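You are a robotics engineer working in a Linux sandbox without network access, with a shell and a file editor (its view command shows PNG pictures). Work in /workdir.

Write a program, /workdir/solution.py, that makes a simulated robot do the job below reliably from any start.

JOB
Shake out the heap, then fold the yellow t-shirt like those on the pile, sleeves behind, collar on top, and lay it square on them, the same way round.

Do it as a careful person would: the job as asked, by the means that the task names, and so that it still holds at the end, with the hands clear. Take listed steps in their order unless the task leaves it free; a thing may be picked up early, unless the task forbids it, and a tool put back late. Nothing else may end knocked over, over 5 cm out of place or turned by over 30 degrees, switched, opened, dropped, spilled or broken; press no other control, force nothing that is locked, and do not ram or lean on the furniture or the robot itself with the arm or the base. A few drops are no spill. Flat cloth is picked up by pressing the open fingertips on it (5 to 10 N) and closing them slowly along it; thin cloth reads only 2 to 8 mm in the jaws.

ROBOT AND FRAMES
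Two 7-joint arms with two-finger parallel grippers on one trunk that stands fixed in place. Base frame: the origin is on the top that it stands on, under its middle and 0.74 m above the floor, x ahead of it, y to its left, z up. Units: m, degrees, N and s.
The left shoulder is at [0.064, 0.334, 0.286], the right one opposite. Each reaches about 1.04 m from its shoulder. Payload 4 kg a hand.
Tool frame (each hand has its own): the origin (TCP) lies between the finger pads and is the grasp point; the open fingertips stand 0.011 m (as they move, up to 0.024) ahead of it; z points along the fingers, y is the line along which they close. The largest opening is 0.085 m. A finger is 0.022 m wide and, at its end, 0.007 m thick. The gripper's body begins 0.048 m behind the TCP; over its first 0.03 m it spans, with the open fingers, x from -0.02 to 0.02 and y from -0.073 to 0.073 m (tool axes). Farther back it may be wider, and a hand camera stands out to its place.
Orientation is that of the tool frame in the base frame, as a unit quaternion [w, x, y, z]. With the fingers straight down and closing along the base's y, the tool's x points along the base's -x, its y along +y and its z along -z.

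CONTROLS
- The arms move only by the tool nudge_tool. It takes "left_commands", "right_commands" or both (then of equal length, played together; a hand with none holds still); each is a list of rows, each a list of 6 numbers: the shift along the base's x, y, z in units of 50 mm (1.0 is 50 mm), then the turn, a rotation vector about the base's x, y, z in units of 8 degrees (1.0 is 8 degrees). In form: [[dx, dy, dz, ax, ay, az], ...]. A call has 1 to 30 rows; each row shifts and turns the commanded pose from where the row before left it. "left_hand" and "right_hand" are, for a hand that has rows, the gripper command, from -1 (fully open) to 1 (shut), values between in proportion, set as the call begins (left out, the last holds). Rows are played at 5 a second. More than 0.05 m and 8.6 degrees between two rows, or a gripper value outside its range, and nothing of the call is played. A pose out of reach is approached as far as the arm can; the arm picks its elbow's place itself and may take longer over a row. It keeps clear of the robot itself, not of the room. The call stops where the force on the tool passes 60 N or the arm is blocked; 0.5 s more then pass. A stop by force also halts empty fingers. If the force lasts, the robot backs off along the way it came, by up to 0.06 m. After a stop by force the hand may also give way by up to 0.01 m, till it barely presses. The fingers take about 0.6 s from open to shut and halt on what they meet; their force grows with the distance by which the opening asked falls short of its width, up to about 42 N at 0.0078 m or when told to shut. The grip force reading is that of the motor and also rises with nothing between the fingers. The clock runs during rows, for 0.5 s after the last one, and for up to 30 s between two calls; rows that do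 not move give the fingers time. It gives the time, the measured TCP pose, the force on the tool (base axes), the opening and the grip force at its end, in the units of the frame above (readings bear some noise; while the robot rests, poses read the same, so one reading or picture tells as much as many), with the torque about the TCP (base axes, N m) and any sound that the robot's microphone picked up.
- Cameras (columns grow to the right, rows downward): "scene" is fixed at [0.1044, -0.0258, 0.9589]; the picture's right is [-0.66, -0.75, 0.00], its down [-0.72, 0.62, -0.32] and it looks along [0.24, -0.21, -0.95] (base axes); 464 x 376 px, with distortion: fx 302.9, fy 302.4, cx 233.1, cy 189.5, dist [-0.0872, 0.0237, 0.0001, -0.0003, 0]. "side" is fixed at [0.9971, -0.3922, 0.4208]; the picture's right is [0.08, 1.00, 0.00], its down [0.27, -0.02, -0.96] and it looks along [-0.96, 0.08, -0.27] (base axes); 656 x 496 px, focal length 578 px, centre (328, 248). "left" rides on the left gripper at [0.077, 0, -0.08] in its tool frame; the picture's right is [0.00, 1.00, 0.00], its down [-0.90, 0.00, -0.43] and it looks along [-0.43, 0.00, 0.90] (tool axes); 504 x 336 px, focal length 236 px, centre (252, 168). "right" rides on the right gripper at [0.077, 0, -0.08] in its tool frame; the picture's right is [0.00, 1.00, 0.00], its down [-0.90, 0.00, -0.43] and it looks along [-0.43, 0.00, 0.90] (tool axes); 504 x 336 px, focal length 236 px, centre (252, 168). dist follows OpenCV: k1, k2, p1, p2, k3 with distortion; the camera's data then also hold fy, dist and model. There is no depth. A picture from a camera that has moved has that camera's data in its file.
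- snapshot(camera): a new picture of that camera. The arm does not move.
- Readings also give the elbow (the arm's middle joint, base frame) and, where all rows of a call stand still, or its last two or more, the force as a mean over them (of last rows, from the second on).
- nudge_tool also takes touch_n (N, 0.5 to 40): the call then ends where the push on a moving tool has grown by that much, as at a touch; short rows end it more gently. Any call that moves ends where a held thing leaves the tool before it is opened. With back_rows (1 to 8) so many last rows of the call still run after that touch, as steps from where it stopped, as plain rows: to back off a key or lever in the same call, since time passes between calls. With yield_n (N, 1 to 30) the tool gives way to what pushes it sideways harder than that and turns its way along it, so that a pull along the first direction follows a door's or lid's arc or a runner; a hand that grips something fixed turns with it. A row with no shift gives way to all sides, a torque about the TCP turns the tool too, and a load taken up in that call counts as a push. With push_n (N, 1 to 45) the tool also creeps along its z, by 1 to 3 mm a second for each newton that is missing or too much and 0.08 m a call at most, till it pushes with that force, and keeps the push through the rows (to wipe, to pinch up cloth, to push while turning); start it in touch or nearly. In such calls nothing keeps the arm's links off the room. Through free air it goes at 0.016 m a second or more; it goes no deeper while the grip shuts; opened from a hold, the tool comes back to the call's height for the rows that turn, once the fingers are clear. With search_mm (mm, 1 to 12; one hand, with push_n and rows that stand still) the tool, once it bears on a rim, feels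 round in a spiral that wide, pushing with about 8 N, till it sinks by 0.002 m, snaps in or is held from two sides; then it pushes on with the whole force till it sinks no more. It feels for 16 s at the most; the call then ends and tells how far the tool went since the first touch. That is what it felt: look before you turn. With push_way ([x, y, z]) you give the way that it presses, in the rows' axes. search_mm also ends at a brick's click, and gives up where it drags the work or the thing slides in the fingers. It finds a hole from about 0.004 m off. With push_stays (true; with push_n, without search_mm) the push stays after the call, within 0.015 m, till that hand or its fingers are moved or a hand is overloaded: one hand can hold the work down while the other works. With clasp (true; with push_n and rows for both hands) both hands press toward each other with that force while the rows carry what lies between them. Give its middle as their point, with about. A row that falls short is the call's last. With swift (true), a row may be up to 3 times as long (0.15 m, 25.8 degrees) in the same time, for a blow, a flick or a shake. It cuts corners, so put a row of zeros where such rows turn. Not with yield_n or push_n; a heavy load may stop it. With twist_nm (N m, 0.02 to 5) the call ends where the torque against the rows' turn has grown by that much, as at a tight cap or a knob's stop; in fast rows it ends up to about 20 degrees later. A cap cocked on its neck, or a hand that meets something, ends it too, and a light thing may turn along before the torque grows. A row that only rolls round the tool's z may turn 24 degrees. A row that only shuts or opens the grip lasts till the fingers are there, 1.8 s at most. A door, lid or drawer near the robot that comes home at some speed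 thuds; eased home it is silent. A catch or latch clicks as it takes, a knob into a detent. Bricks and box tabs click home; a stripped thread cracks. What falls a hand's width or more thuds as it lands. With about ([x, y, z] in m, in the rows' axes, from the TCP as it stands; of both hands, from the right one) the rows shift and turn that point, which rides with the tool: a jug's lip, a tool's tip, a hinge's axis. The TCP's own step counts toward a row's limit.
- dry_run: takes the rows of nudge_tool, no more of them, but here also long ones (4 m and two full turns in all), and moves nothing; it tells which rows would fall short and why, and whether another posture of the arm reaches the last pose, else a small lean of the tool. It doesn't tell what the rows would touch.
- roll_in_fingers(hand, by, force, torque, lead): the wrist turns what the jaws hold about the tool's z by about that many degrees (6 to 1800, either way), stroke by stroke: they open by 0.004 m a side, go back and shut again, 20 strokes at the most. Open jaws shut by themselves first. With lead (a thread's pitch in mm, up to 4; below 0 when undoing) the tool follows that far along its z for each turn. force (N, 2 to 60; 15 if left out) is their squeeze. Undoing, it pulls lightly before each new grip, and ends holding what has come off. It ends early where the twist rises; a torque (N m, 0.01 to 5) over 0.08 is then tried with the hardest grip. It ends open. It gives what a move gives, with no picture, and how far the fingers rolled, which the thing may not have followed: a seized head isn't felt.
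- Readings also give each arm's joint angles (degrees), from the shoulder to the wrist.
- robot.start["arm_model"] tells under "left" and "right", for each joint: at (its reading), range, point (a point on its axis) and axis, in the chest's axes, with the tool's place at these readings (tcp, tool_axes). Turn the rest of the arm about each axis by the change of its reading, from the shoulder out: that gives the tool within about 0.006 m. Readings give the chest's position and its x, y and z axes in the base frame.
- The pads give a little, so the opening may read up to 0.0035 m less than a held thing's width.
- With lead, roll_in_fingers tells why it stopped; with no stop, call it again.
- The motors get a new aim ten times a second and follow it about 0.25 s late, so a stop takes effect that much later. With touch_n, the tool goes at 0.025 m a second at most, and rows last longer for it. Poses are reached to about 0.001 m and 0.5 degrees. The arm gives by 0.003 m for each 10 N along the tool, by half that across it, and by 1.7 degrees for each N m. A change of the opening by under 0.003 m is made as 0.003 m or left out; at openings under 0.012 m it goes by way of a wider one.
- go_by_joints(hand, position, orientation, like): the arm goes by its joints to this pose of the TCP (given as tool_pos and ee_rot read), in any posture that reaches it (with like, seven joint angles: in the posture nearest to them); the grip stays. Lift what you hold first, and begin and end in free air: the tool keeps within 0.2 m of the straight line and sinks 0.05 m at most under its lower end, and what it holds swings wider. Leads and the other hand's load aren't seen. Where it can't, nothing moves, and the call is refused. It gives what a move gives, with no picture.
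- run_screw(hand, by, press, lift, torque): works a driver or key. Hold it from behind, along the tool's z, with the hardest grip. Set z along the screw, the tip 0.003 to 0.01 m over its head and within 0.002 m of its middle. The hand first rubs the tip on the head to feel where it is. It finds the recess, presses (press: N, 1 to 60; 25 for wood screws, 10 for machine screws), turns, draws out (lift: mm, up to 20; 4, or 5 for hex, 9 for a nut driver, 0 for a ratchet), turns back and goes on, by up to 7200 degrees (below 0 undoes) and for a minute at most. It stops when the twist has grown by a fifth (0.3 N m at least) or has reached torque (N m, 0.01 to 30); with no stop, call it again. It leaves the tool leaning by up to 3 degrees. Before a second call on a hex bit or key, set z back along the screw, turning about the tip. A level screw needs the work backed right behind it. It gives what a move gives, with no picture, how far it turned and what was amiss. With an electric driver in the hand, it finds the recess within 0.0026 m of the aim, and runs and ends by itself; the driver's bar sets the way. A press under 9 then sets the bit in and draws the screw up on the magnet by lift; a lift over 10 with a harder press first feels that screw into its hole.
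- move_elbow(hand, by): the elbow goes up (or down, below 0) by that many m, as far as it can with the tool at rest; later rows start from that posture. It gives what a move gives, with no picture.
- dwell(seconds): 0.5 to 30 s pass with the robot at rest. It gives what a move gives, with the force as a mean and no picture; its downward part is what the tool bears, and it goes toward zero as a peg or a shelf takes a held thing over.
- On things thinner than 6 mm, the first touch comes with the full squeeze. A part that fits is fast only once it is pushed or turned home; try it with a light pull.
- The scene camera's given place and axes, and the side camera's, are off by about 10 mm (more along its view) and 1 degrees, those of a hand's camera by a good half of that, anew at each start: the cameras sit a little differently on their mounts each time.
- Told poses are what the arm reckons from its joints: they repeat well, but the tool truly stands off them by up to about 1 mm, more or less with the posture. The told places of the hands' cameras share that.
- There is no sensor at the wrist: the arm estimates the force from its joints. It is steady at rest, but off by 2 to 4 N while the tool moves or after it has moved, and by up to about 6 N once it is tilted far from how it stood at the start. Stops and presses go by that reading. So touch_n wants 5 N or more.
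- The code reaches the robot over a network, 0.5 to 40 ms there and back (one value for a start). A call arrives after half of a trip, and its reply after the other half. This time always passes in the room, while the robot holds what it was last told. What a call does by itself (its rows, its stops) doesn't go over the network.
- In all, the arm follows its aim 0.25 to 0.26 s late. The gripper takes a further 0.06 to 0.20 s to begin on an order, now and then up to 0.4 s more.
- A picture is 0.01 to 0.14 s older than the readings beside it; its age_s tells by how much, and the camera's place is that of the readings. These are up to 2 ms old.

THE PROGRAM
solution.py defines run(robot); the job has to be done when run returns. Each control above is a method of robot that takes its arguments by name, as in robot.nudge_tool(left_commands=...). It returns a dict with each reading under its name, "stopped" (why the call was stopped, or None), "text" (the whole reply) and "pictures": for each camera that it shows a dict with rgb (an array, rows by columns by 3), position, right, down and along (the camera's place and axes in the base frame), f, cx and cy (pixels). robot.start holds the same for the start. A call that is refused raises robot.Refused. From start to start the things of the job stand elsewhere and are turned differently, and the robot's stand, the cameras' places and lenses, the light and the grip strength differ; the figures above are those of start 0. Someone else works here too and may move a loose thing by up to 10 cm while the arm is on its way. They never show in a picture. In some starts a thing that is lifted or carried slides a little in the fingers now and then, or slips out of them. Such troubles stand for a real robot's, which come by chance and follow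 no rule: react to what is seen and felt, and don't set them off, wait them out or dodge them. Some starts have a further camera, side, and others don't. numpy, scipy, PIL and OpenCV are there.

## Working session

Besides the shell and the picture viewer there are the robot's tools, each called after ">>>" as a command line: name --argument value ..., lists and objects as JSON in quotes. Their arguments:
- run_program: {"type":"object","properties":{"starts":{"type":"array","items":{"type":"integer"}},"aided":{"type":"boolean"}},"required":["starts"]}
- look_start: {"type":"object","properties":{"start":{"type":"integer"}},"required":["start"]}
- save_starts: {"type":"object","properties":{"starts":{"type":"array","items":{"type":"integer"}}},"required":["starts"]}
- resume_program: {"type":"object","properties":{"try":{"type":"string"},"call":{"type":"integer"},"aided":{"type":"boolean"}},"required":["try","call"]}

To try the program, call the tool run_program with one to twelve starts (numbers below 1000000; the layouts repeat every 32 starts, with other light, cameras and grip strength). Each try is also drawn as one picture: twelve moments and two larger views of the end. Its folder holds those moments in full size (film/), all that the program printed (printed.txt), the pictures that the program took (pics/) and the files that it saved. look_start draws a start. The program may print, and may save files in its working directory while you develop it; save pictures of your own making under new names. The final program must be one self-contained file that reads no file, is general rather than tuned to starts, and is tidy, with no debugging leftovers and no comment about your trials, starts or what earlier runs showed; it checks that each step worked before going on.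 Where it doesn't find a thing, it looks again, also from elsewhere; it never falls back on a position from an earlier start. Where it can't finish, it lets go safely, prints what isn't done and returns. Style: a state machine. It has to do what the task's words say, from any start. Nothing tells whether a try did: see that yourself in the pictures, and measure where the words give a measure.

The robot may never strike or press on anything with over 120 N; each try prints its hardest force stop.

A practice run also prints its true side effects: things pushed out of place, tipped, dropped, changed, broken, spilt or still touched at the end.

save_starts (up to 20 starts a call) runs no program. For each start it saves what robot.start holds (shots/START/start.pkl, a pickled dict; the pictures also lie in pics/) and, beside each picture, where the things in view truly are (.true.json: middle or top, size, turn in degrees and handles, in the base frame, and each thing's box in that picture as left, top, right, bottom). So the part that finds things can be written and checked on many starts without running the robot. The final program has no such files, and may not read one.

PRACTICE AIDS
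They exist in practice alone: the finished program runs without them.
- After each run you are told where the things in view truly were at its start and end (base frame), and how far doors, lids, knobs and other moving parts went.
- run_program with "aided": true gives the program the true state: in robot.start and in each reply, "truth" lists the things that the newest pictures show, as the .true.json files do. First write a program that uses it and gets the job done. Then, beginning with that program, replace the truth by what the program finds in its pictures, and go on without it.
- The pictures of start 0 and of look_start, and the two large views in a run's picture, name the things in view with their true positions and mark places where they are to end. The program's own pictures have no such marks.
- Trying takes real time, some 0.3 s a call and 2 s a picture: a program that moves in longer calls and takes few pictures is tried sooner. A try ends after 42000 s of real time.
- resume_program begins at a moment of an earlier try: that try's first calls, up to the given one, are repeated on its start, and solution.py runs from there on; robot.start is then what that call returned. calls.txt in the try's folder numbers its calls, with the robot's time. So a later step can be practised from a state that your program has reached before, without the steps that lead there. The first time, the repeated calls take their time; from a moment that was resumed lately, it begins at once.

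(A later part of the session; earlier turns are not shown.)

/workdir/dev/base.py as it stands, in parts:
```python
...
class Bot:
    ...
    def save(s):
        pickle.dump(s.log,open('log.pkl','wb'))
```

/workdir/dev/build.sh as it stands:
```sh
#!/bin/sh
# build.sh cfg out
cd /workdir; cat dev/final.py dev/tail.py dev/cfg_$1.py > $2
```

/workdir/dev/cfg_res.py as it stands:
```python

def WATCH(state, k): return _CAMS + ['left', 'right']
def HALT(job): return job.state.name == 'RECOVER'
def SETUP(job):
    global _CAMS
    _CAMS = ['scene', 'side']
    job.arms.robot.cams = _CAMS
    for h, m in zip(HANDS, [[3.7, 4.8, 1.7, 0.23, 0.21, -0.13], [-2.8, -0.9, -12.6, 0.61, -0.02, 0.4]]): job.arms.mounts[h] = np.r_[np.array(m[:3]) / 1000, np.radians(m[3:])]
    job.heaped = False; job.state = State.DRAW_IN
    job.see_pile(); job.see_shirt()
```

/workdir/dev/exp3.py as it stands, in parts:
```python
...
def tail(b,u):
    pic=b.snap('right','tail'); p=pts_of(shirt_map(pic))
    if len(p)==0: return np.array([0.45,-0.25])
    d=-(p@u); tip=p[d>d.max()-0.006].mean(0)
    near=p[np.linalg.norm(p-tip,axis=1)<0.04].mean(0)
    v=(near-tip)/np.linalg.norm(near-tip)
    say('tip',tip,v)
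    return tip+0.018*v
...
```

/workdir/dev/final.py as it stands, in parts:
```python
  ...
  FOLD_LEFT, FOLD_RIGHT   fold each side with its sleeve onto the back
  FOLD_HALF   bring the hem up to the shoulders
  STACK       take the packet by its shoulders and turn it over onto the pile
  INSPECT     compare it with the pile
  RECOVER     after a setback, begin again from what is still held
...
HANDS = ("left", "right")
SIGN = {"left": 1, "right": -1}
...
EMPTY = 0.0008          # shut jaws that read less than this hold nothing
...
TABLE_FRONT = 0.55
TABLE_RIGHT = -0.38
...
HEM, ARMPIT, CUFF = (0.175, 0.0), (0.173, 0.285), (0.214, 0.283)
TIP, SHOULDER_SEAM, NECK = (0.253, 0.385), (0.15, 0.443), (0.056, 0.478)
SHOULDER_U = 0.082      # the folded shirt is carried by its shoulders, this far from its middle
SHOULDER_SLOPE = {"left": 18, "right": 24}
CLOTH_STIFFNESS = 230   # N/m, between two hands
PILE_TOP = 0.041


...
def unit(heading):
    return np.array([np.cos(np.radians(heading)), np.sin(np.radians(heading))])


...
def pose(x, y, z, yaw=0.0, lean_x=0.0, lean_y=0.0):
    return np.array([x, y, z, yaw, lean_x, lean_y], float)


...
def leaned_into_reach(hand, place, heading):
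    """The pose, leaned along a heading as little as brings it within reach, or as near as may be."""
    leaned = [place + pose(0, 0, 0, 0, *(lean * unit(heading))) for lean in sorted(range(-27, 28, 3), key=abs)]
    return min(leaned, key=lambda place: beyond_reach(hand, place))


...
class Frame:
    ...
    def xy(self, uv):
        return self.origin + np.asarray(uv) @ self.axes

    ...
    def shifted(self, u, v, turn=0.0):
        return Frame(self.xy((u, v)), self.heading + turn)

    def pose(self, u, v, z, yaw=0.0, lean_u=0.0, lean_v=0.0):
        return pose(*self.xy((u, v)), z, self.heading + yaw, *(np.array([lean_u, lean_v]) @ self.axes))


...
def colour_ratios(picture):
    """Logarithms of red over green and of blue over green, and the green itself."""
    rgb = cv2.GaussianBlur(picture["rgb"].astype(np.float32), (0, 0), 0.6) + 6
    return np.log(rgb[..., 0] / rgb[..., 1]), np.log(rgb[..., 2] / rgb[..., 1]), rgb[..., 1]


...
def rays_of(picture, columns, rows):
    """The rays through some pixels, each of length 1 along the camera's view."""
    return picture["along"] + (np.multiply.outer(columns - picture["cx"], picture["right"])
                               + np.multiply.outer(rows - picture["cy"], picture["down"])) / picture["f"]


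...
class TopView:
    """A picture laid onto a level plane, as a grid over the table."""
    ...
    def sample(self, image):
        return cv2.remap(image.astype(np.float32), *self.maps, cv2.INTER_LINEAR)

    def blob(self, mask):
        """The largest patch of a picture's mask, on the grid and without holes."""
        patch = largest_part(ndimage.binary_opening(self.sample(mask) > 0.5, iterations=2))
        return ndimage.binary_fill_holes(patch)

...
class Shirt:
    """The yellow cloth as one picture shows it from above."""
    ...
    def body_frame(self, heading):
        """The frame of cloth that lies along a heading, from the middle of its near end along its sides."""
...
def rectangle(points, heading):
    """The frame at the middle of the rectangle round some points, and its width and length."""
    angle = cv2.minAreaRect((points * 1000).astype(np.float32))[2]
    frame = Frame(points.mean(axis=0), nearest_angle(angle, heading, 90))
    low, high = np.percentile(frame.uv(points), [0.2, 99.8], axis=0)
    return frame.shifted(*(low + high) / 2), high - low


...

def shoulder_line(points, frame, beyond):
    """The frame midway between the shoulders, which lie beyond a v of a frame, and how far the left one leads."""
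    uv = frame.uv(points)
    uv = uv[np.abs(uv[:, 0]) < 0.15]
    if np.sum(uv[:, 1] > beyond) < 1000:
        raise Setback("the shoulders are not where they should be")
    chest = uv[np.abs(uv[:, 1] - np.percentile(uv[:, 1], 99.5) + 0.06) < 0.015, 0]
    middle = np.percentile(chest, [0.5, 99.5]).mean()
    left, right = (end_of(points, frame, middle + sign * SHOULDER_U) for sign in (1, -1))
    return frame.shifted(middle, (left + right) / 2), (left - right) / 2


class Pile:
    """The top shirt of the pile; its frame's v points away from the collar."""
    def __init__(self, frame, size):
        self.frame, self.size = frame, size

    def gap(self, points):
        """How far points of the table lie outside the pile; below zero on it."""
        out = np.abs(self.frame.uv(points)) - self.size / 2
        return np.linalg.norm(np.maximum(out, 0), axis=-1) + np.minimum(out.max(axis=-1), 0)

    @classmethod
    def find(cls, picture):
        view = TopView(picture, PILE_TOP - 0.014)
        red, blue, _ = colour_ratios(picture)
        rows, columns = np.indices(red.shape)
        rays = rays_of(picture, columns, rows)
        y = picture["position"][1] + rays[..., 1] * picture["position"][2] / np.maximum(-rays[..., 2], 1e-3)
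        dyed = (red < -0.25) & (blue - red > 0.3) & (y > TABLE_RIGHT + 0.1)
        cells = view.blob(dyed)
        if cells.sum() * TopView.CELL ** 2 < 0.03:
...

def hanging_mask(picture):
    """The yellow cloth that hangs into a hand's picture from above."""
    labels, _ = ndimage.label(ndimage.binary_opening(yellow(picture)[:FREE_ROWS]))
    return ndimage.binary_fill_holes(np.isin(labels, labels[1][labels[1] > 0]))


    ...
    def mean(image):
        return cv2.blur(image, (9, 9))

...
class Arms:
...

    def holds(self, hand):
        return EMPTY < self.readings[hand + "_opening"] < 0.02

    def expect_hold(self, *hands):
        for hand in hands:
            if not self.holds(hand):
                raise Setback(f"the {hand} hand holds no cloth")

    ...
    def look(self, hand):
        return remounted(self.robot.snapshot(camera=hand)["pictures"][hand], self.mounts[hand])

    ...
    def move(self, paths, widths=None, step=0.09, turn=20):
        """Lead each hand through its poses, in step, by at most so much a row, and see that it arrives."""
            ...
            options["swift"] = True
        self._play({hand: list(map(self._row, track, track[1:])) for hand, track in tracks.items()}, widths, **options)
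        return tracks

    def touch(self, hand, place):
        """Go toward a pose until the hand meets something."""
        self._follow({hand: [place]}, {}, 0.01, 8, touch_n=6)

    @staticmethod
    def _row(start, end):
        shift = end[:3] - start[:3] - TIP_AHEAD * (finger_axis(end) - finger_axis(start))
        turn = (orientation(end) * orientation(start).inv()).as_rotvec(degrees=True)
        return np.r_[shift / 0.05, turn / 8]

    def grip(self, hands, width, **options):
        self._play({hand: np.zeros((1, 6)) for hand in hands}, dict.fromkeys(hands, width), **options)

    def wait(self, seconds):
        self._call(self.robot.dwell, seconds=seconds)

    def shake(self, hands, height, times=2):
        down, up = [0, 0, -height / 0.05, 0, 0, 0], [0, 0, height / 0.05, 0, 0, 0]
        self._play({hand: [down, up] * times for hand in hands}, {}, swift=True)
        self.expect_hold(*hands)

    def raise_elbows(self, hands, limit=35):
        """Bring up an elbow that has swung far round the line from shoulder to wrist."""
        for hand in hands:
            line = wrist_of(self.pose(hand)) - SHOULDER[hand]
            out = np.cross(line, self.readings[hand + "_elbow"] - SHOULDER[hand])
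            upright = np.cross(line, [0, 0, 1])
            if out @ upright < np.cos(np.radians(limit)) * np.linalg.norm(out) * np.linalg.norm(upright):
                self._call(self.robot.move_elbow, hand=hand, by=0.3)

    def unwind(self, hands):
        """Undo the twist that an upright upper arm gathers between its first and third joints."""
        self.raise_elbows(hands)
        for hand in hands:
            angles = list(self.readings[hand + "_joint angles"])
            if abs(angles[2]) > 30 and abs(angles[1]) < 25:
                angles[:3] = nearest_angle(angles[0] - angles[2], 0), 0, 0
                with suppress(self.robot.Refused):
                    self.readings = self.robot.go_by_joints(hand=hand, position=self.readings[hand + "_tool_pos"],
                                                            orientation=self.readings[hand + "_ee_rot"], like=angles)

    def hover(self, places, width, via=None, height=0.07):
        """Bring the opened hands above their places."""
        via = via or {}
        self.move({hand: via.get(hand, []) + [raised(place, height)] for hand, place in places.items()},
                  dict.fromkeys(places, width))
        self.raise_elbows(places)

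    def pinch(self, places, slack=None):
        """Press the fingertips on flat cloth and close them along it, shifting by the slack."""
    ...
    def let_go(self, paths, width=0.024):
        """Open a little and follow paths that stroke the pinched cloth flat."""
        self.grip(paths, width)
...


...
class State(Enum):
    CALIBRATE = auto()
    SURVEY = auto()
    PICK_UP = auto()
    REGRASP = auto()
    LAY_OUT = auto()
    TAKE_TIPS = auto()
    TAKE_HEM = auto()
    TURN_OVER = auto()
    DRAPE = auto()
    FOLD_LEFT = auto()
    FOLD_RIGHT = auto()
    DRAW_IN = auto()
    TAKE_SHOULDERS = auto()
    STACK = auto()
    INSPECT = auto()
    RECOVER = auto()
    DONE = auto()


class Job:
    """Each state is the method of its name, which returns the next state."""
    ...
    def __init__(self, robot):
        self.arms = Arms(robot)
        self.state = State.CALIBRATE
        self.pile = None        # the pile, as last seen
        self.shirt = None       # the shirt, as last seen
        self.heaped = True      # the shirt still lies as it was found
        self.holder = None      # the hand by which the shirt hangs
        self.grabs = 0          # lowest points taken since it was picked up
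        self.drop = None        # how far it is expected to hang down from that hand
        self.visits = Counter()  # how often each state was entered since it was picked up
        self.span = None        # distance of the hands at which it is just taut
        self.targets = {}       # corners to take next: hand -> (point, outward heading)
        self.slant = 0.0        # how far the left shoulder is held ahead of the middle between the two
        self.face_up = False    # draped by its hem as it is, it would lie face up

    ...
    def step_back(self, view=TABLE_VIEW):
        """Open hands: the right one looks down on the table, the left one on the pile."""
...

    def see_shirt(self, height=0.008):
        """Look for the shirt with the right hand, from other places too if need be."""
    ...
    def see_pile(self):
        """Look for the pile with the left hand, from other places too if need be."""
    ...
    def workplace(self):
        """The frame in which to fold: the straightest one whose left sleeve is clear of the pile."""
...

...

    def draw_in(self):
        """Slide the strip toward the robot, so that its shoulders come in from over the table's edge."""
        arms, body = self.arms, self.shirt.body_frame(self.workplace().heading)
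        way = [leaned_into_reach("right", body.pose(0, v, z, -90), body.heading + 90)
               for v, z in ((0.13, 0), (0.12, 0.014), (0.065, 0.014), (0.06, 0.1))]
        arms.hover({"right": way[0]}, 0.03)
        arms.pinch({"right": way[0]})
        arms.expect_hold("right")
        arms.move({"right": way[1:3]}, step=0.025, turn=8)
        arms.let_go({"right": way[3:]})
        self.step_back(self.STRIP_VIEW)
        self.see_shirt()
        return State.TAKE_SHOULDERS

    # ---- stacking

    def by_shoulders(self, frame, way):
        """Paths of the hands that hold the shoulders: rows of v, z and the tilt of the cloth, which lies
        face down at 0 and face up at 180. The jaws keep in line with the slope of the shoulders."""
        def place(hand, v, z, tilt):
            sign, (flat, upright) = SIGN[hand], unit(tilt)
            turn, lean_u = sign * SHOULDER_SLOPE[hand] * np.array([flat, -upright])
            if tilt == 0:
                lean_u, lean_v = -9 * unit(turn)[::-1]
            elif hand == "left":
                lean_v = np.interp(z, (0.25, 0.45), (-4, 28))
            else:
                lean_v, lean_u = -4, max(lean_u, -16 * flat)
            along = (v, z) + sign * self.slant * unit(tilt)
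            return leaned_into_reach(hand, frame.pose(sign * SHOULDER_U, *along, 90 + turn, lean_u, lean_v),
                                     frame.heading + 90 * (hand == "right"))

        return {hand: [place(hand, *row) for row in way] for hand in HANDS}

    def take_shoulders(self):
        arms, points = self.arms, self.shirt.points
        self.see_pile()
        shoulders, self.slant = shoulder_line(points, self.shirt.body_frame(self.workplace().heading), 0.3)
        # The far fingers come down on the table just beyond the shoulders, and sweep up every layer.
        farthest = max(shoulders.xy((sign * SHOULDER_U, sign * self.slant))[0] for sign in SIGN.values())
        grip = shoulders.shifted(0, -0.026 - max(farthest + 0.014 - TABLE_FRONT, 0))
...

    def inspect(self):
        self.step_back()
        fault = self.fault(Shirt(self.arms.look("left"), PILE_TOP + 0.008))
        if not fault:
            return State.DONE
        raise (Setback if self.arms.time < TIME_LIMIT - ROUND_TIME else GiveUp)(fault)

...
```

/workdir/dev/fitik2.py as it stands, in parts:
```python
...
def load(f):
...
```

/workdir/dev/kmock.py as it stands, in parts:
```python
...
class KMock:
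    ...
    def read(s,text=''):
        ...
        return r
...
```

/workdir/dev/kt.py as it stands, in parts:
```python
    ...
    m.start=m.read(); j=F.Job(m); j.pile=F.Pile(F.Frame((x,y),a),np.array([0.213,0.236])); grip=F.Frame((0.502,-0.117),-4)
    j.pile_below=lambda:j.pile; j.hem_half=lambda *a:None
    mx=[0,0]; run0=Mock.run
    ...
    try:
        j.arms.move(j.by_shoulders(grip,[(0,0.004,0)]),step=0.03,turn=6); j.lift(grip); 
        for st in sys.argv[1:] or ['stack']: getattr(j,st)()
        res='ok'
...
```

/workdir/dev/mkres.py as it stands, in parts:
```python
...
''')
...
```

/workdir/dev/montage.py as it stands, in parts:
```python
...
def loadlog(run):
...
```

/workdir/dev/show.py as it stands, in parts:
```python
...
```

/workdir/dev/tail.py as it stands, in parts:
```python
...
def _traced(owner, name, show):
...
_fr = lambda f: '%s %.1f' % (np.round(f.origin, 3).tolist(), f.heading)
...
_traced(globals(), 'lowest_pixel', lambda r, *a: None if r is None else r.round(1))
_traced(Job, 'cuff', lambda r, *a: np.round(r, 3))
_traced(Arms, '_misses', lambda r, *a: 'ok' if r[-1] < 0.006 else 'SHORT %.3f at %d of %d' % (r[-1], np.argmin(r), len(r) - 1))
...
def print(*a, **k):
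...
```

View /workdir/view/a.png

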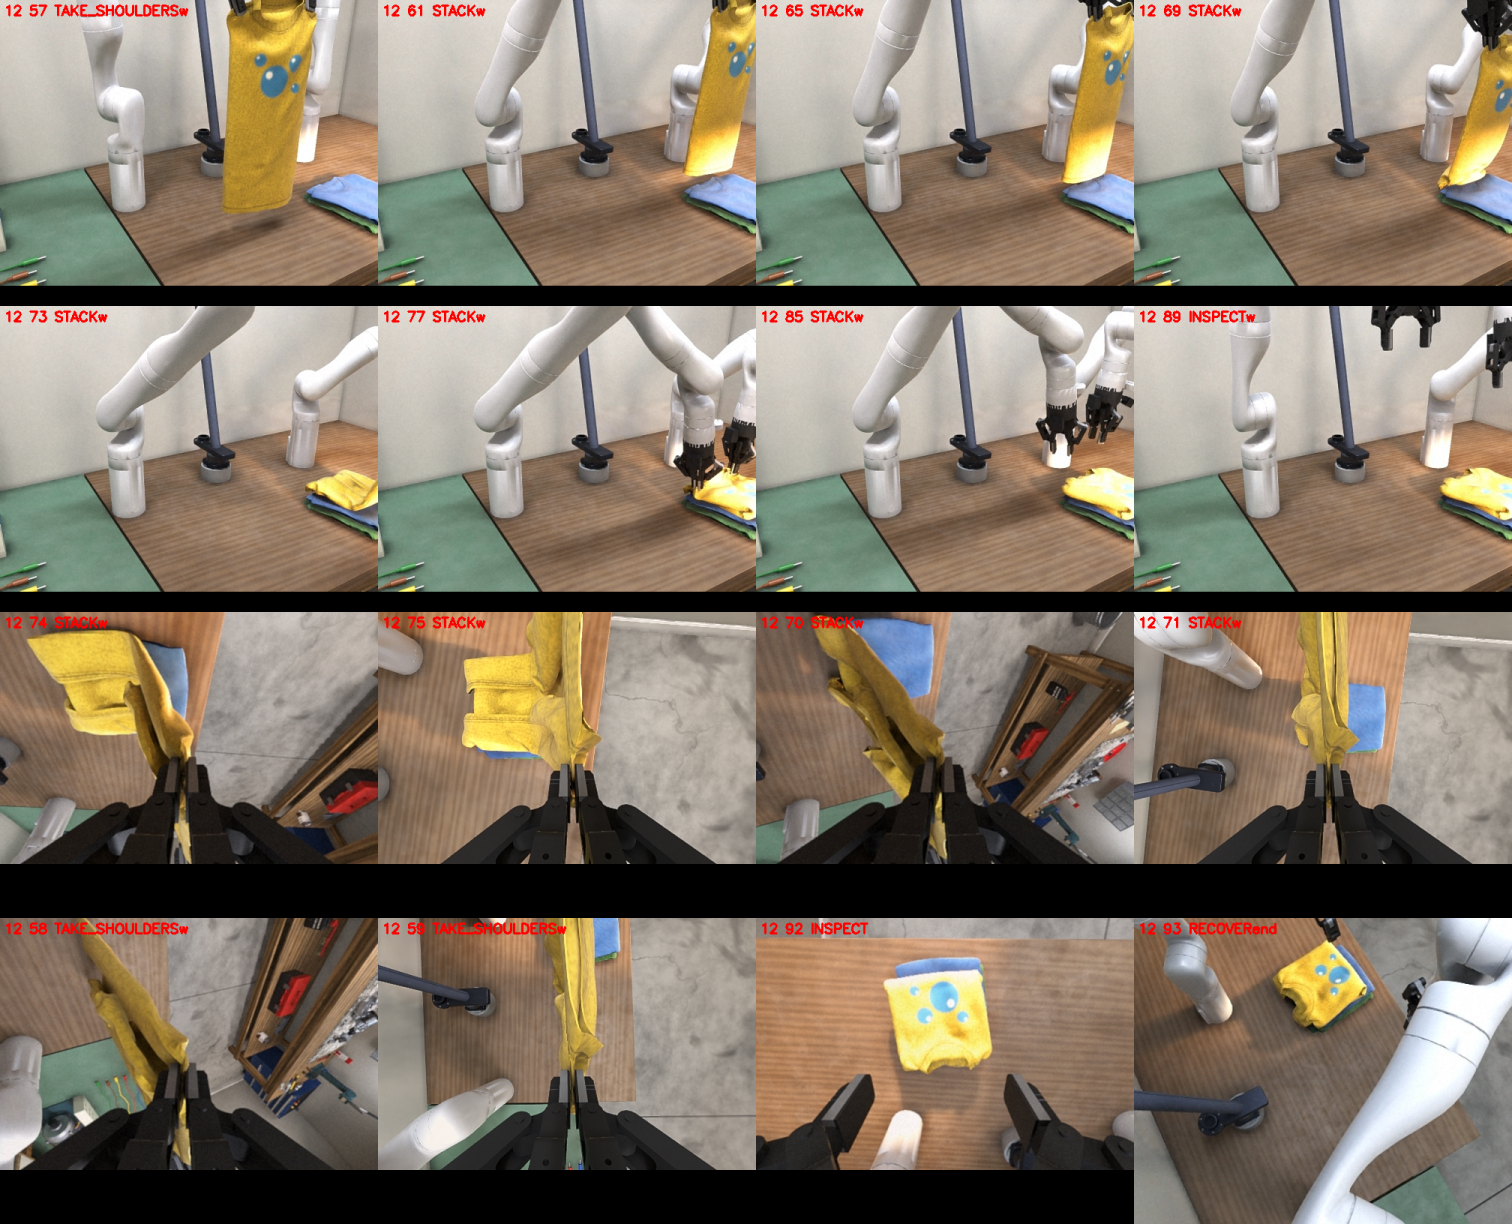

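```bash
cd /workdir; cat dev/crop.py dev/endv.py dev/ort.py; python3 dev/endv.py 020_start12 017_start15 019_start12 018_start12 $(ls runs | grep -E '^01[56]')
```

```text
import sys; sys.path.insert(0,'/workdir/dev')
from montage import *
# crop.py cols size half run:idx,..  -- crops round the yellow cloth
cols,size,half=int(sys.argv[1]),int(sys.argv[2]),int(sys.argv[3]); ims=[];lab=[]
for a in sys.argv[4:]:
    run,_,sel=a.partition(':'); L=loadlog(run)
    if sel and sel[0] in '-0123456789': idx=[int(i) for i in sel.split(',')]
    else: idx=[i for i,l in enumerate(L) if not sel or any(x in l[0]+' '+l[1] for x in sel.split(','))]
    for i in idx:
        im=L[i][2]['rgb']; f=im.astype(np.float32)+6
        m=(np.log(f[...,1]/f[...,2])-1.5*np.abs(np.log(f[...,0]/f[...,1])-0.15)>0.5)
        m=cv2.morphologyEx(m.astype(np.uint8),cv2.MORPH_OPEN,np.ones((5,5),np.uint8))
        r,c=np.nonzero(m)
        if len(r)==0: r,c=np.array([im.shape[0]//2]),np.array([im.shape[1]//2])
        cy,cx=(r.min()+r.max())//2,(c.min()+c.max())//2
        h=half or int(max(np.ptp(r),np.ptp(c))*0.6+8)
        p=cv2.copyMakeBorder(im,h,h,h,h,cv2.BORDER_CONSTANT)[cy:cy+2*h,cx:cx+2*h]
        ims.append(cv2.resize(p,(size,size),interpolation=cv2.INTER_CUBIC)); lab.append(f'{run[-2:]} {i} {L[i][0]} {L[i][1]}')
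Image.fromarray(mont(ims,cols,1,lab)).save('/workdir/view/a.png')
"""endv.py run ... : the last INSPECT picture in the true pile's frame, with its rectangle"""
import sys; sys.path.insert(0,'/workdir/dev')
from montage import *
import final as F
ims=[];lab=[]; ppm=1500; H=0.165
for run in sys.argv[1:]:
    run,_,sel=run.partition(':'); L=loadlog(run)
    idx=[int(i) for i in sel.split(',')] if sel else [i for i,l in enumerate(L) if l[0]=='INSPECT' and l[1]=='left'][-1:]
    for i in idx:
        pic=L[i][2]; t=[t for l in L[:i+1] for t in l[3] or [] if 'blue t' in t['name']][-1]; fr=F.Frame(t['centre'][:2],t['yaw']-90)
        z=0.05 if L[i][0].startswith('INSPECT') else 0.032
        u,v=np.meshgrid(np.arange(H,-H,-1/ppm),np.arange(H,-H,-1/ppm)); P=fr.xy(np.dstack([u,v])); c,r=F.project(pic,np.dstack([P,np.full(u.shape,z)]))
        im=cv2.remap(pic['rgb'],c.astype(np.float32),r.astype(np.float32),cv2.INTER_CUBIC)
        for m,col in((0,(255,0,0)),(0.025,(0,255,255)),(-0.025,(0,255,255))):
            a,b=0.1075+m,0.122+m; cv2.rectangle(im,(int((H-a)*ppm),int((H-b)*ppm)),(int((H+a)*ppm),int((H+b)*ppm)),col,1)
        ims.append(im); lab.append(f'{run} {i}')
        if z==0.05:
            uv=fr.uv(F.Shirt(pic,z).points); e=np.percentile(uv,[0.2,99.8],axis=0); rf,size=F.rectangle(F.Shirt(pic,z).points,fr.heading)
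            y=[t for t in L[i][3] if 'yellow t' in t['name']][0]
            print(run,'edges off (near,far,right,left)',np.round([e[0,1]+.122,e[1,1]-.122,e[0,0]+.1075,e[1,0]-.1075],3),'size',size.round(3),'turn %.1f'%(rf.heading-fr.heading),'neck',fr.uv(np.array(y['neck'])).round(3),'top',y['top_z'],'mid',fr.uv(np.array(y['centre'])).round(3))
Image.fromarray(mont(ims,4,1,lab)).save('/workdir/view/a.png')
import sys,pickle,numpy as np,cv2
sys.path.insert(0,'/workdir/dev')
from montage import *
# ort.py cols ppm x0 x1 y0 y1 run:idx,...
cols,ppm=int(sys.argv[1]),float(sys.argv[2]); x0,x1,y0,y1=map(float,sys.argv[3:7]); ims=[];lab=[]
for a in sys.argv[7:]:
    run,_,sel=a.partition(':'); L=loadlog(run)
    idx=[int(i) for i in sel.split(',')] if sel[0] in '-0123456789' else [i for i,l in enumerate(L) if l[1] in('left','right') and l[0] in sel.split(',')]
    for i in idx:
        pic=L[i][2]; y,x=np.meshgrid(np.arange(y1,y0,-1/ppm),np.arange(x1,x0,-1/ppm))
        z=0.045 if L[i][0] in('end','pile') else 0.008
        d=np.stack([x,y,np.full_like(x,z)],-1)-pic['position']; w=np.maximum(d@pic['along'],1e-3)
        im=cv2.remap(pic['rgb'],(pic['cx']+pic['f']*(d@pic['right'])/w).astype(np.float32),(pic['cy']+pic['f']*(d@pic['down'])/w).astype(np.float32),cv2.INTER_CUBIC)
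        px=lambda p:(int((y1-p[1])*ppm),int((x1-p[0])*ppm))
        for gx in np.arange(-0.2,0.8,0.05):
            for gy in np.arange(-0.7,0.7,0.05): cv2.circle(im,px((gx,gy)),2 if round(gx*20)%2==0 and round(gy*20)%2==0 else 1,(0,0,255),-1)
        for t in L[i][3] or []:
            if 'own_corners' in t:
                for p in t['own_corners']+[t['neck']]: cv2.circle(im,px(p),4,(255,0,0),1)
        ims.append(im); lab.append(f'{run[-3:]} {i} {L[i][0]}')
Image.fromarray(mont(ims,cols,1,lab)).save('/workdir/view/a.png')
020_start12 edges off (near,far,right,left) [-0.016 -0.049  0.008  0.009] size [0.216 0.211] turn 0.1 neck [ 0.002 -0.122] top 0.079 mid [ 0.011 -0.023]
017_start15 edges off (near,far,right,left) [ 0.001 -0.006 -0.005  0.008] size [0.22  0.233] turn 5.1 neck [-0.006 -0.107] top 0.088 mid [0.003 0.015]
019_start12 edges off (near,far,right,left) [-0.033 -0.074 -0.005  0.009] size [0.222 0.202] turn 4.0 neck [ 0.001 -0.13 ] top 0.097 mid [ 0.008 -0.038]
016_start1 edges off (near,far,right,left) [ 0.015 -0.002 -0.007  0.001] size [0.223 0.226] turn 1.2 neck [ 0.012 -0.102] top 0.086 mid [-0.002  0.011]
016_start19 edges off (near,far,right,left) [ 0.011  0.039 -0.016  0.026] size [0.253 0.275] turn 3.8 neck [0.118 0.046] top 0.092 mid [0.008 0.041]
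016_start20 edges off (near,far,right,left) [ 0.002  0.006 -0.     0.004] size [0.216 0.251] turn 1.8 neck [ 0.008 -0.113] top 0.09 mid [0.015 0.024]
```

View /workdir/view/a.png

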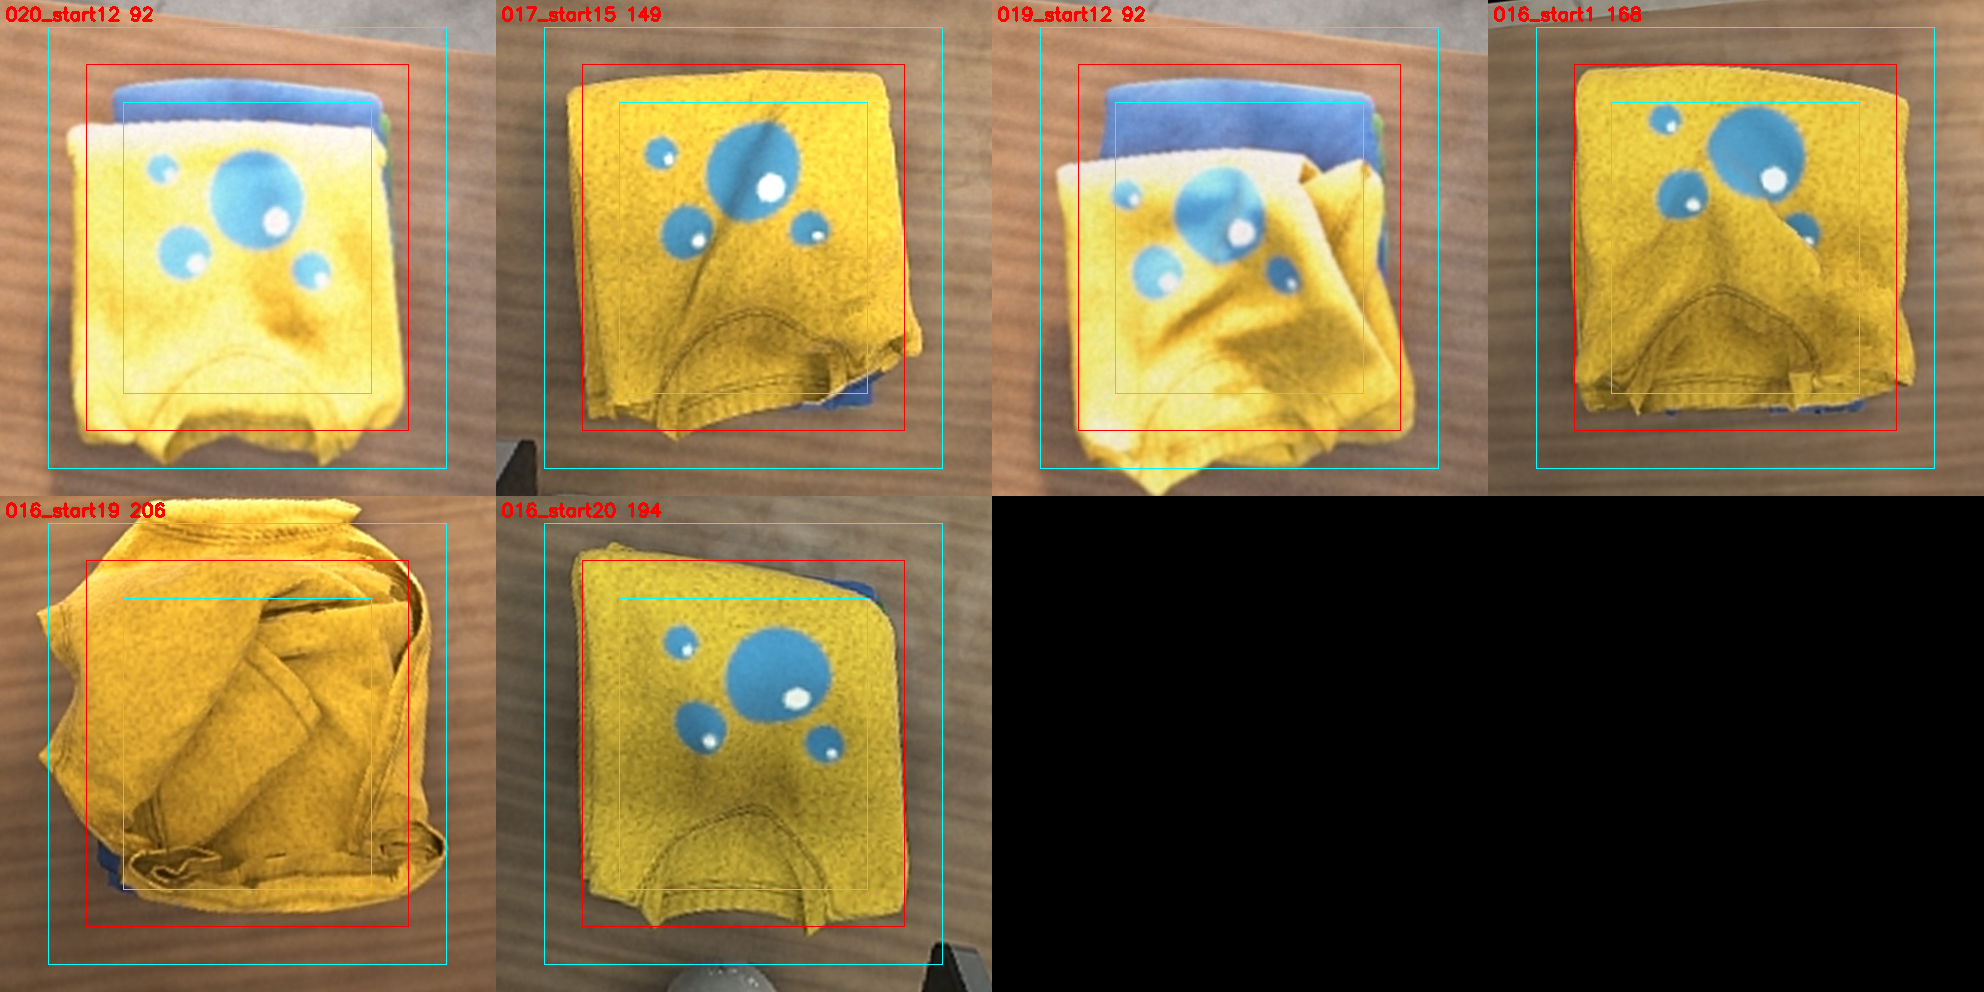

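```bash
cd /workdir; python3 dev/show.py b 4 0.9 020_start12:62,63,74,75; python3 dev/ort.py 4 900 0.15 0.65 -0.03 0.47 020_start12:62,63,74,75; python3 -c "
from PIL import Image
a=Image.open('/workdir/view/a.png');b=Image.open('/workdir/view/b.png')
c=Image.new('RGB',(max(a.width,b.width),a.height+b.height));c.paste(b,(0,0));c.paste(a,(0,b.height));c.save('/workdir/view/a.png')"
```

```text
(no output)
```

View /workdir/view/a.png

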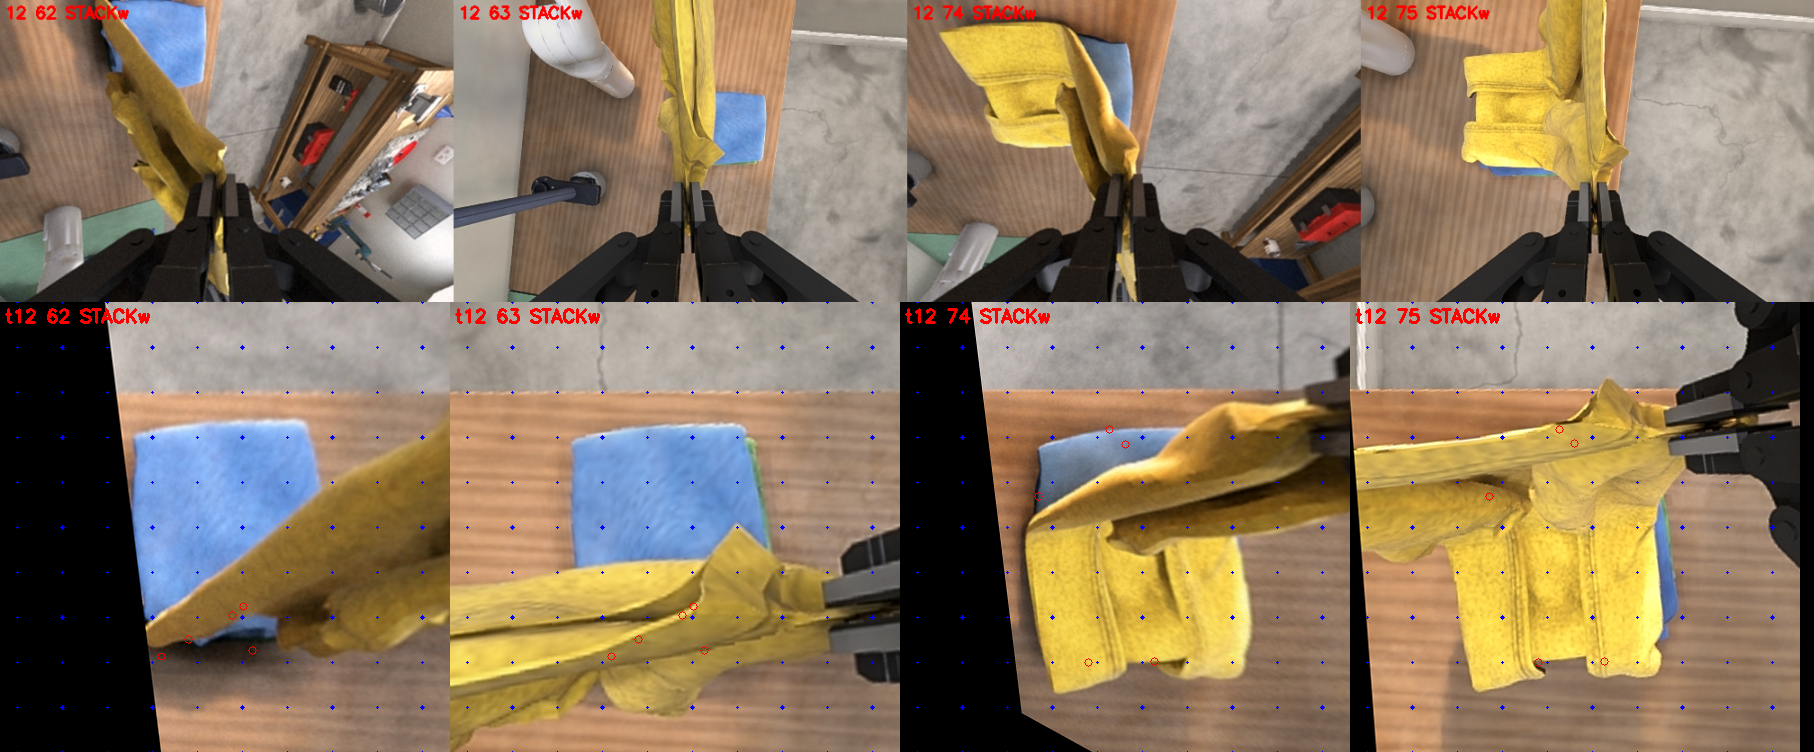

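```bash
cd /workdir; cp dev/final.py dev/final_v6.py; python3 - <<'E'
import re
s=open('dev/final.py').read()
a=s.index('    def draw_in(self):'); b=s.index('    def inspect(self):')
new='''    def draw_in(self):
        """Slide the strip toward the robot, so that its shoulders come in from over the table's edge."""
        arms, body = self.arms, self.shirt.body_frame(self.workplace().heading)
        drag = np.clip(body.xy((0, NECK[1]))[0] + 0.026 - TABLE_FRONT, 0.02, 0.1)
        way = [leaned_into_reach("right", body.pose(0, 0.065 + v, z, -90), body.heading + 90)
               for v, z in ((drag, 0), (drag - 0.01, 0.014), (0, 0.014), (-0.005, 0.1))]
        arms.hover({"right": way[0]}, 0.03)
        arms.pinch({"right": way[0]})
        arms.expect_hold("right")
        arms.move({"right": way[1:3]}, step=0.025, turn=8)
        arms.let_go({"right": way[3:]})
        return State.TAKE_SHOULDERS

    # ---- stacking

    def by_shoulders(self, frame, way):
        """Paths of the hands that hold the shoulders: rows of v, z and the tilt of the cloth, which lies
        face down at 0 and face up at 180. The jaws keep in line with the slope of the shoulders."""
        def place(hand, v, z, tilt):
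            sign, (flat, upright) = SIGN[hand], unit(tilt)
            turn, lean_u = sign * SHOULDER_SLOPE[hand] * np.array([flat, -upright])
            if tilt == 0:
                lean_u, lean_v = -9 * unit(turn)[::-1]
            elif hand == "left":
                lean_v = np.interp(z, (0.25, 0.45), (-4, 28))
            else:
                lean_v, lean_u = -4, max(lean_u, -16 * flat)
            along = (v, z) + sign * self.slant * unit(tilt)
            return leaned_into_reach(hand, frame.pose(sign * SHOULDER_U, *along, 90 + turn, lean_u, lean_v),
                                     frame.heading + 90 * (hand == "right"))

        return {hand: [place(hand, *row) for row in way] for hand in HANDS}

    def carry(self, frame, way, step=0.045):
        """Lead the strip by its shoulders."""
        self.arms.move(self.by_shoulders(frame, way), step=step, turn=8)
        self.arms.expect_hold(*HANDS)

    def take_shoulders(self):
        arms = self.arms
        self.step_back(self.STRIP_VIEW)
        self.see_pile()
        strip = self.see_shirt()
        shoulders, self.slant = shoulder_line(strip.points, strip.body_frame(self.workplace().heading))
        # The far fingers come down on the table just beyond the shoulders, and sweep up every layer.
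        overhang = max(shoulders.xy((sign * SHOULDER_U, sign * self.slant))[0] for sign in SIGN.values()) \\
            + 0.014 - TABLE_FRONT
        if overhang > 0.006 and self.visits[State.DRAW_IN] < 3:
            return State.DRAW_IN
        grip = shoulders.shifted(0, -0.026 - max(overhang, 0))
        starts = {hand: path[0] for hand, path in self.by_shoulders(grip, [(0, 0.002, 0)]).items()}
        arms.hover(starts, 0.05, self.by_shoulders(grip, [(0, 0.22, 30)]))
        arms.pinch(starts)
        arms.move(self.by_shoulders(grip, [(-0.01, 0.06, 35)]), turn=8)
        if min(map(arms.opening, HANDS)) < ALL_LAYERS and self.visits[State.TAKE_SHOULDERS] < 4:
            arms.move(self.by_shoulders(grip, [(0.005, 0.015, 5)]), turn=8)
            arms.let_go(self.by_shoulders(grip, [(0.03, 0.02, 5), (0.04, 0.1, 5)]), 0.034)
            return State.TAKE_SHOULDERS
        self.carry(grip, [(-0.05, 0.15, 60), (-0.11, 0.3, 80), (-0.14, 0.42, 90), (-0.14, CARRY_HEIGHT, 90)])
        self.landing, self.visits[State.LAND] = np.array([0, HEM_ON_PILE + 0.035]), 0
        return State.LAND

    def land(self):
        """Set the hem of the hanging strip down on the pile and pay out its lower half; see how that lies."""
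        arms = self.arms
        self.carry(self.pile.frame.shifted(*self.landing), [(0, CARRY_HEIGHT, 90)])
        arms.raise_elbows(["right"])
        arms.wait(1)
        moved = self.pile.moved(arms.look("right"))
        if moved and self.visits[State.LAND] < 4:
            self.pile = moved
            return State.LAND
        frame = self.pile.frame.shifted(*self.landing)
        way = [(v, PILE_TOP + HANGING - max(v, -0.012), 90) for v in (-0.012, 0.05, 0.2)]
        self.carry(frame, way, step=0.03)
        miss, width = self.hem_on_pile()
        if (np.abs(miss) < (0.012, 0.02)).all() and abs(width - self.pile.size[0]) < 0.025 \\
                or self.visits[State.LAND] >= 4:
            return State.FOLD_HALF
        self.carry(frame, way[1::-1] + [(0, CARRY_HEIGHT, 90)], step=0.03)
        self.landing -= np.clip(miss, -0.04, 0.04)
        return State.LAND

    def hem_on_pile(self):
        """By how much the middle of the laid hem misses its place on the pile, and how wide it lies."""
        uv = self.pile.frame.uv(Shirt(self.arms.look("right"), PILE_TOP + 0.006).points)
        uv = uv[np.abs(uv[:, 0]) < 0.16]
        hem = np.percentile(uv[:, 1], 1)
        sides = np.percentile(uv[uv[:, 1] < hem + 0.05, 0], [0.5, 99.5])
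        return np.array([sides.mean(), hem - HEM_ON_PILE]), np.ptp(sides)

    def fold_half(self):
        """Bring the shoulders back over the lower half, to the pile's collar end."""
        start, end = self.landing[1] + 0.2, 0.055 - self.pile.size[1] / 2
        self.carry(self.pile.frame, [(start + part * (end - start), PILE_TOP + 0.025 + 0.2 * (1 - part) ** 0.85,
                                      90 + 80 * part) for part in (0.25, 0.5, 0.75, 1)], step=0.035)
        self.arms.let_go(self.by_shoulders(self.pile.frame, [(end - past, PILE_TOP + z, 170) for past, z in
                                                             ((0.02, 0.023), (0.06, 0.021), (0.06, 0.11))]), 0.034)
        return State.INSPECT

'''
s=s[:a]+new+s[b:]
s=s.replace('''    TAKE_SHOULDERS = auto()
    STACK = auto()
''','''    TAKE_SHOULDERS = auto()
    LAND = auto()
    FOLD_HALF = auto()
''')
s=s.replace('''  FOLD_HALF   bring the hem up to the shoulders
  STACK       take the packet by its shoulders and turn it over onto the pile
''','''  DRAW_IN     slide the strip so that its shoulders lie on the table
  TAKE_SHOULDERS   lift it by them until it hangs free
  LAND        lay its lower half on the pile
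  FOLD_HALF   fold the upper half back over that, collar on top
''')
s=s.replace('''CLOTH_STIFFNESS = 230   # N/m, between two hands
PILE_TOP = 0.041
''','''ALL_LAYERS = 0.0025     # jaws that hold the body and a flap of it read at least this
HANGING = 0.435         # how far it then hangs down
CLOTH_STIFFNESS = 230   # N/m, between two hands

# The pile.
PILE_TOP = 0.041
CARRY_HEIGHT = PILE_TOP + HANGING + 0.034
HEM_ON_PILE = -0.075    # with its hem at this v of the pile, the shirt's fold comes to the far edge
''')
s=s.replace('''def shoulder_line(points, frame, beyond):
    """The frame midway between the shoulders, which lie beyond a v of a frame, and how far the left one leads."""''','''def shoulder_line(points, frame):
    """The frame midway between the shoulders of a strip that lies along a frame, and how far the left one leads."""''')
s=s.replace("if np.sum(uv[:, 1] > beyond) < 1000:","if np.sum(uv[:, 1] > ARMPIT[1]) < 4000:")
s=s.replace('''    def holds(self, hand):
        return EMPTY < self.readings[hand + "_opening"] < 0.02
''','''    def opening(self, hand):
        return self.readings[hand + "_opening"]

    def holds(self, hand):
        return EMPTY < self.opening(hand) < 0.02
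''')
s=s.replace('''        self.face_up = False    # draped by''','''        self.landing = None     # where over the pile the hands stand as the hem touches it
        self.face_up = False    # draped by''')
a=s.index('    @classmethod\n    def find(cls, picture):'); b=s.index('def hanging_mask')
s=s[:a]+'''    @staticmethod
    def top(picture):
        """The points of the top shirt that a picture shows."""
        view = TopView(picture, PILE_TOP - 0.014)
        red, blue, _ = colour_ratios(picture)
        rows, columns = np.indices(red.shape)
        rays = rays_of(picture, columns, rows)
        y = picture["position"][1] + rays[..., 1] * picture["position"][2] / np.maximum(-rays[..., 2], 1e-3)
        dyed = (red < -0.25) & (blue - red > 0.3) & (y > TABLE_RIGHT + 0.1)
        cells = view.blob(dyed)
        if cells.any():
            cells = view.blob(dyed & (np.abs(blue - np.median(view.sample(blue)[cells])) < 0.4))
        return view.points(cells)

    @classmethod
    def find(cls, picture):
        points = cls.top(picture)
        if len(points) * TopView.CELL ** 2 < 0.03:
            return None
        frame, size = rectangle(points, 0)
        # Its shaded rim does not show in the top shirt's colour.
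        return cls(frame, size + 0.012) if 0.17 < size.min() and size.max() < 0.3 else None

    def moved(self, picture):
        """The pile at its new place, if a picture that shows at least its far end has it elsewhere; else None."""
        points = self.top(picture)
        if len(points) * TopView.CELL ** 2 < 0.008 or self.gap(points).max() < 0.015 and \\
                self.frame.uv(points)[:, 1].max() > self.size[1] / 2 - 0.025:
            return None
        frame, size = rectangle(points, self.frame.heading)
        if abs(size[0] - self.size[0]) > 0.035:
            return None
        return Pile(frame.shifted(0, (size[1] + 0.012 - self.size[1]) / 2), self.size)


'''+s[b:]
open('dev/final.py','w').write(s)
t=open('dev/tail.py').read()
t=t.replace("_traced(Job, 'cuff'","_traced(Job, 'hem_on_pile', lambda r, *a: (np.round(r[0], 3), round(r[1], 3)))\n_traced(Pile, 'moved', lambda r, *a: r and _fr(r.frame))\n_traced(Job, 'cuff'")
open('dev/tail.py','w').write(t)
E
cat > dev/t8.py <<'E'
import sys; sys.path.insert(0,'/workdir/dev')
from montage import *
import final as F
for run,hang,mid in (('020_start12',63,75),):
    L=loadlog(run); pile=[F.Pile.find(l[2]) for l in L if l[0]=='TAKE_SHOULDERS' and l[1]=='left'][0]
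    print(pile.frame.origin,pile.frame.heading,pile.size)
    p=F.Pile.top(L[hang][2]); print(len(p)*4e-6,pile.gap(p).max(),pile.frame.uv(p).max(0),pile.frame.uv(p).min(0),pile.moved(L[hang][2]))
    for sh in ((0.03,0),(0,0.04),(0,-0.04),(-0.05,0.05)):
        m=F.Pile(pile.frame.shifted(*sh),pile.size).moved(L[hang][2]); print(sh,m and (m.frame.origin,m.frame.heading))
    j=F.Job.__new__(F.Job); j.pile=pile; j.arms=type('A',(),{'look':lambda s,h:L[mid][2]})()
    print(j.hem_on_pile())
E
python3 dev/t8.py
sed -i "s/j.pile_below=lambda:j.pile; j.hem_half=lambda \*a:None/F.Pile.moved=lambda *a:None; F.Arms.look=lambda *a:None; j.hem_on_pile=lambda:(np.zeros(2),0.213); j.landing=np.array([0,-0.04])/; s/j.lift(grip);/j.carry(grip,[(-0.01,0.06,35),(-0.05, 0.15, 60), (-0.11, 0.3, 80), (-0.14, 0.42, 90), (-0.14, F.CARRY_HEIGHT, 90)]);/; s/\['stack'\]/['land','fold_half']/" dev/kt.py; python3 dev/kt.py
```

```text
[0.38874061 0.22278196] 6.458815574645996 [0.21257211 0.23330549]
0.022255999999999998 -0.004650130570724886 [0.10110888 0.11200261] [-0.10118387 -0.02272173] None
(0.03, 0) (array([0.38796661, 0.22154866]), 8.13010311126709)
(0, 0.04) (array([0.38796661, 0.22154866]), 8.13010311126709)
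(0, -0.04) (array([0.38796661, 0.22154866]), 8.13010311126709)
(-0.05, 0.05) (array([0.38796661, 0.22154866]), 8.13010311126709)
(array([ 0.01635628, -0.04910546]), np.float64(0.19463861807539187))
(0.391, 0.222, 7) ok j6 [ 96. 105.] pole [0.224 0.238] []
(0.373, 0.204, -6) ok j6 [ 95. 105.] pole [0.224 0.206] []
(0.296, 0.205, 7) ok j6 [106. 105.] pole [0.224 0.191] []
(0.307, 0.212, -10) ok j6 [102. 105.] pole [0.224 0.188] []
(0.29, 0.334, 29) ok j6 [116. 105.] pole [0.224 0.167] [(12.4, 'SHORT right 0.01'), (17.3, 'OWNBASE left')]
(0.344, 0.289, -18) ok j6 [107. 105.] pole [0.224 0.144] []
(0.275, 0.369, 7) ok j6 [117. 105.] pole [0.224 0.14 ] []
(0.284, 0.364, 14) ok j6 [117. 105.] pole [0.224 0.153] []
(0.366, 0.319, -3) ok j6 [107. 105.] pole [0.224 0.179] []
(0.329, 0.34, -2) ok j6 [113. 105.] pole [0.224 0.158] []
(0.276, 0.3, -15) ok j6 [114. 105.] pole [0.224 0.104] []
(0.395, 0.35, 20) ok j6 [105. 105.] pole [0.224 0.119] [(12.4, 'SHORT right 0.04'), (13.1, 'SHORT right 0.04')]
```

```bash
cd /workdir; python3 - <<'E'
import pickle
P=pickle.load(open('dev/piles_all.pkl','rb')); print(type(P), list(P.items())[:2] if isinstance(P,dict) else P[:2])
E
python3 dev/mkres.py 017_start12 DRAW_IN
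```

```text
<class 'dict'> [(1, (0.373, 0.204, -6.0)), (11, (0.296, 0.205, 7.0))]
```

>>> resume_program --try "017_start12" --call 190 --aided true

```text
start 12: the program ran to its end; ended at 243 s after 133 calls; force stops 0; side effects: none; picture: runs/021_start12/film.png
truly, at the start (base frame, m): yellow t-shirt middle [0.324, -0.142, 0.035], its own corners (two of the hem, then the upper outer ends) [[0.243, -0.137, 0.002], [0.319, -0.119, 0.001], [0.341, -0.24, 0.001], [0.263, -0.069, 0.003]], the middle of its top edge [0.415, -0.195, 0.002], 17% lying open; blue plug middle [0.345, -0.614, 0.006], turned 90.0 degrees; red plug middle [0.307, -0.626, 0.006], turned 90.0 degrees; yellow plug middle [0.269, -0.614, 0.006], turned 90.0 degrees; brown plug middle [0.231, -0.626, 0.006], turned 90.0 degrees; green plug middle [0.193, -0.602, 0.006], turned 90.0 degrees; folded blue t-shirt middle [0.391, 0.222, 0.031], turned 97.0 degrees; folded green t-shirt middle [0.378, 0.213, 0.01], turned 94.0 degrees
truly, at the end (base frame, m): yellow t-shirt middle [0.414, 0.22, 0.055], its own corners (two of the hem, then the upper outer ends) [[0.321, 0.174, 0.043], [0.313, 0.256, 0.049], [0.381, 0.281, 0.053], [0.391, 0.167, 0.056]], the middle of its top edge [0.297, 0.213, 0.043], 28% lying open; folded blue t-shirt middle [0.391, 0.222, 0.031], turned 97.0 degrees; folded green t-shirt middle [0.378, 0.213, 0.01], turned 94.0 degrees
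INSPECT: it is not square.
halted at RECOVER
```

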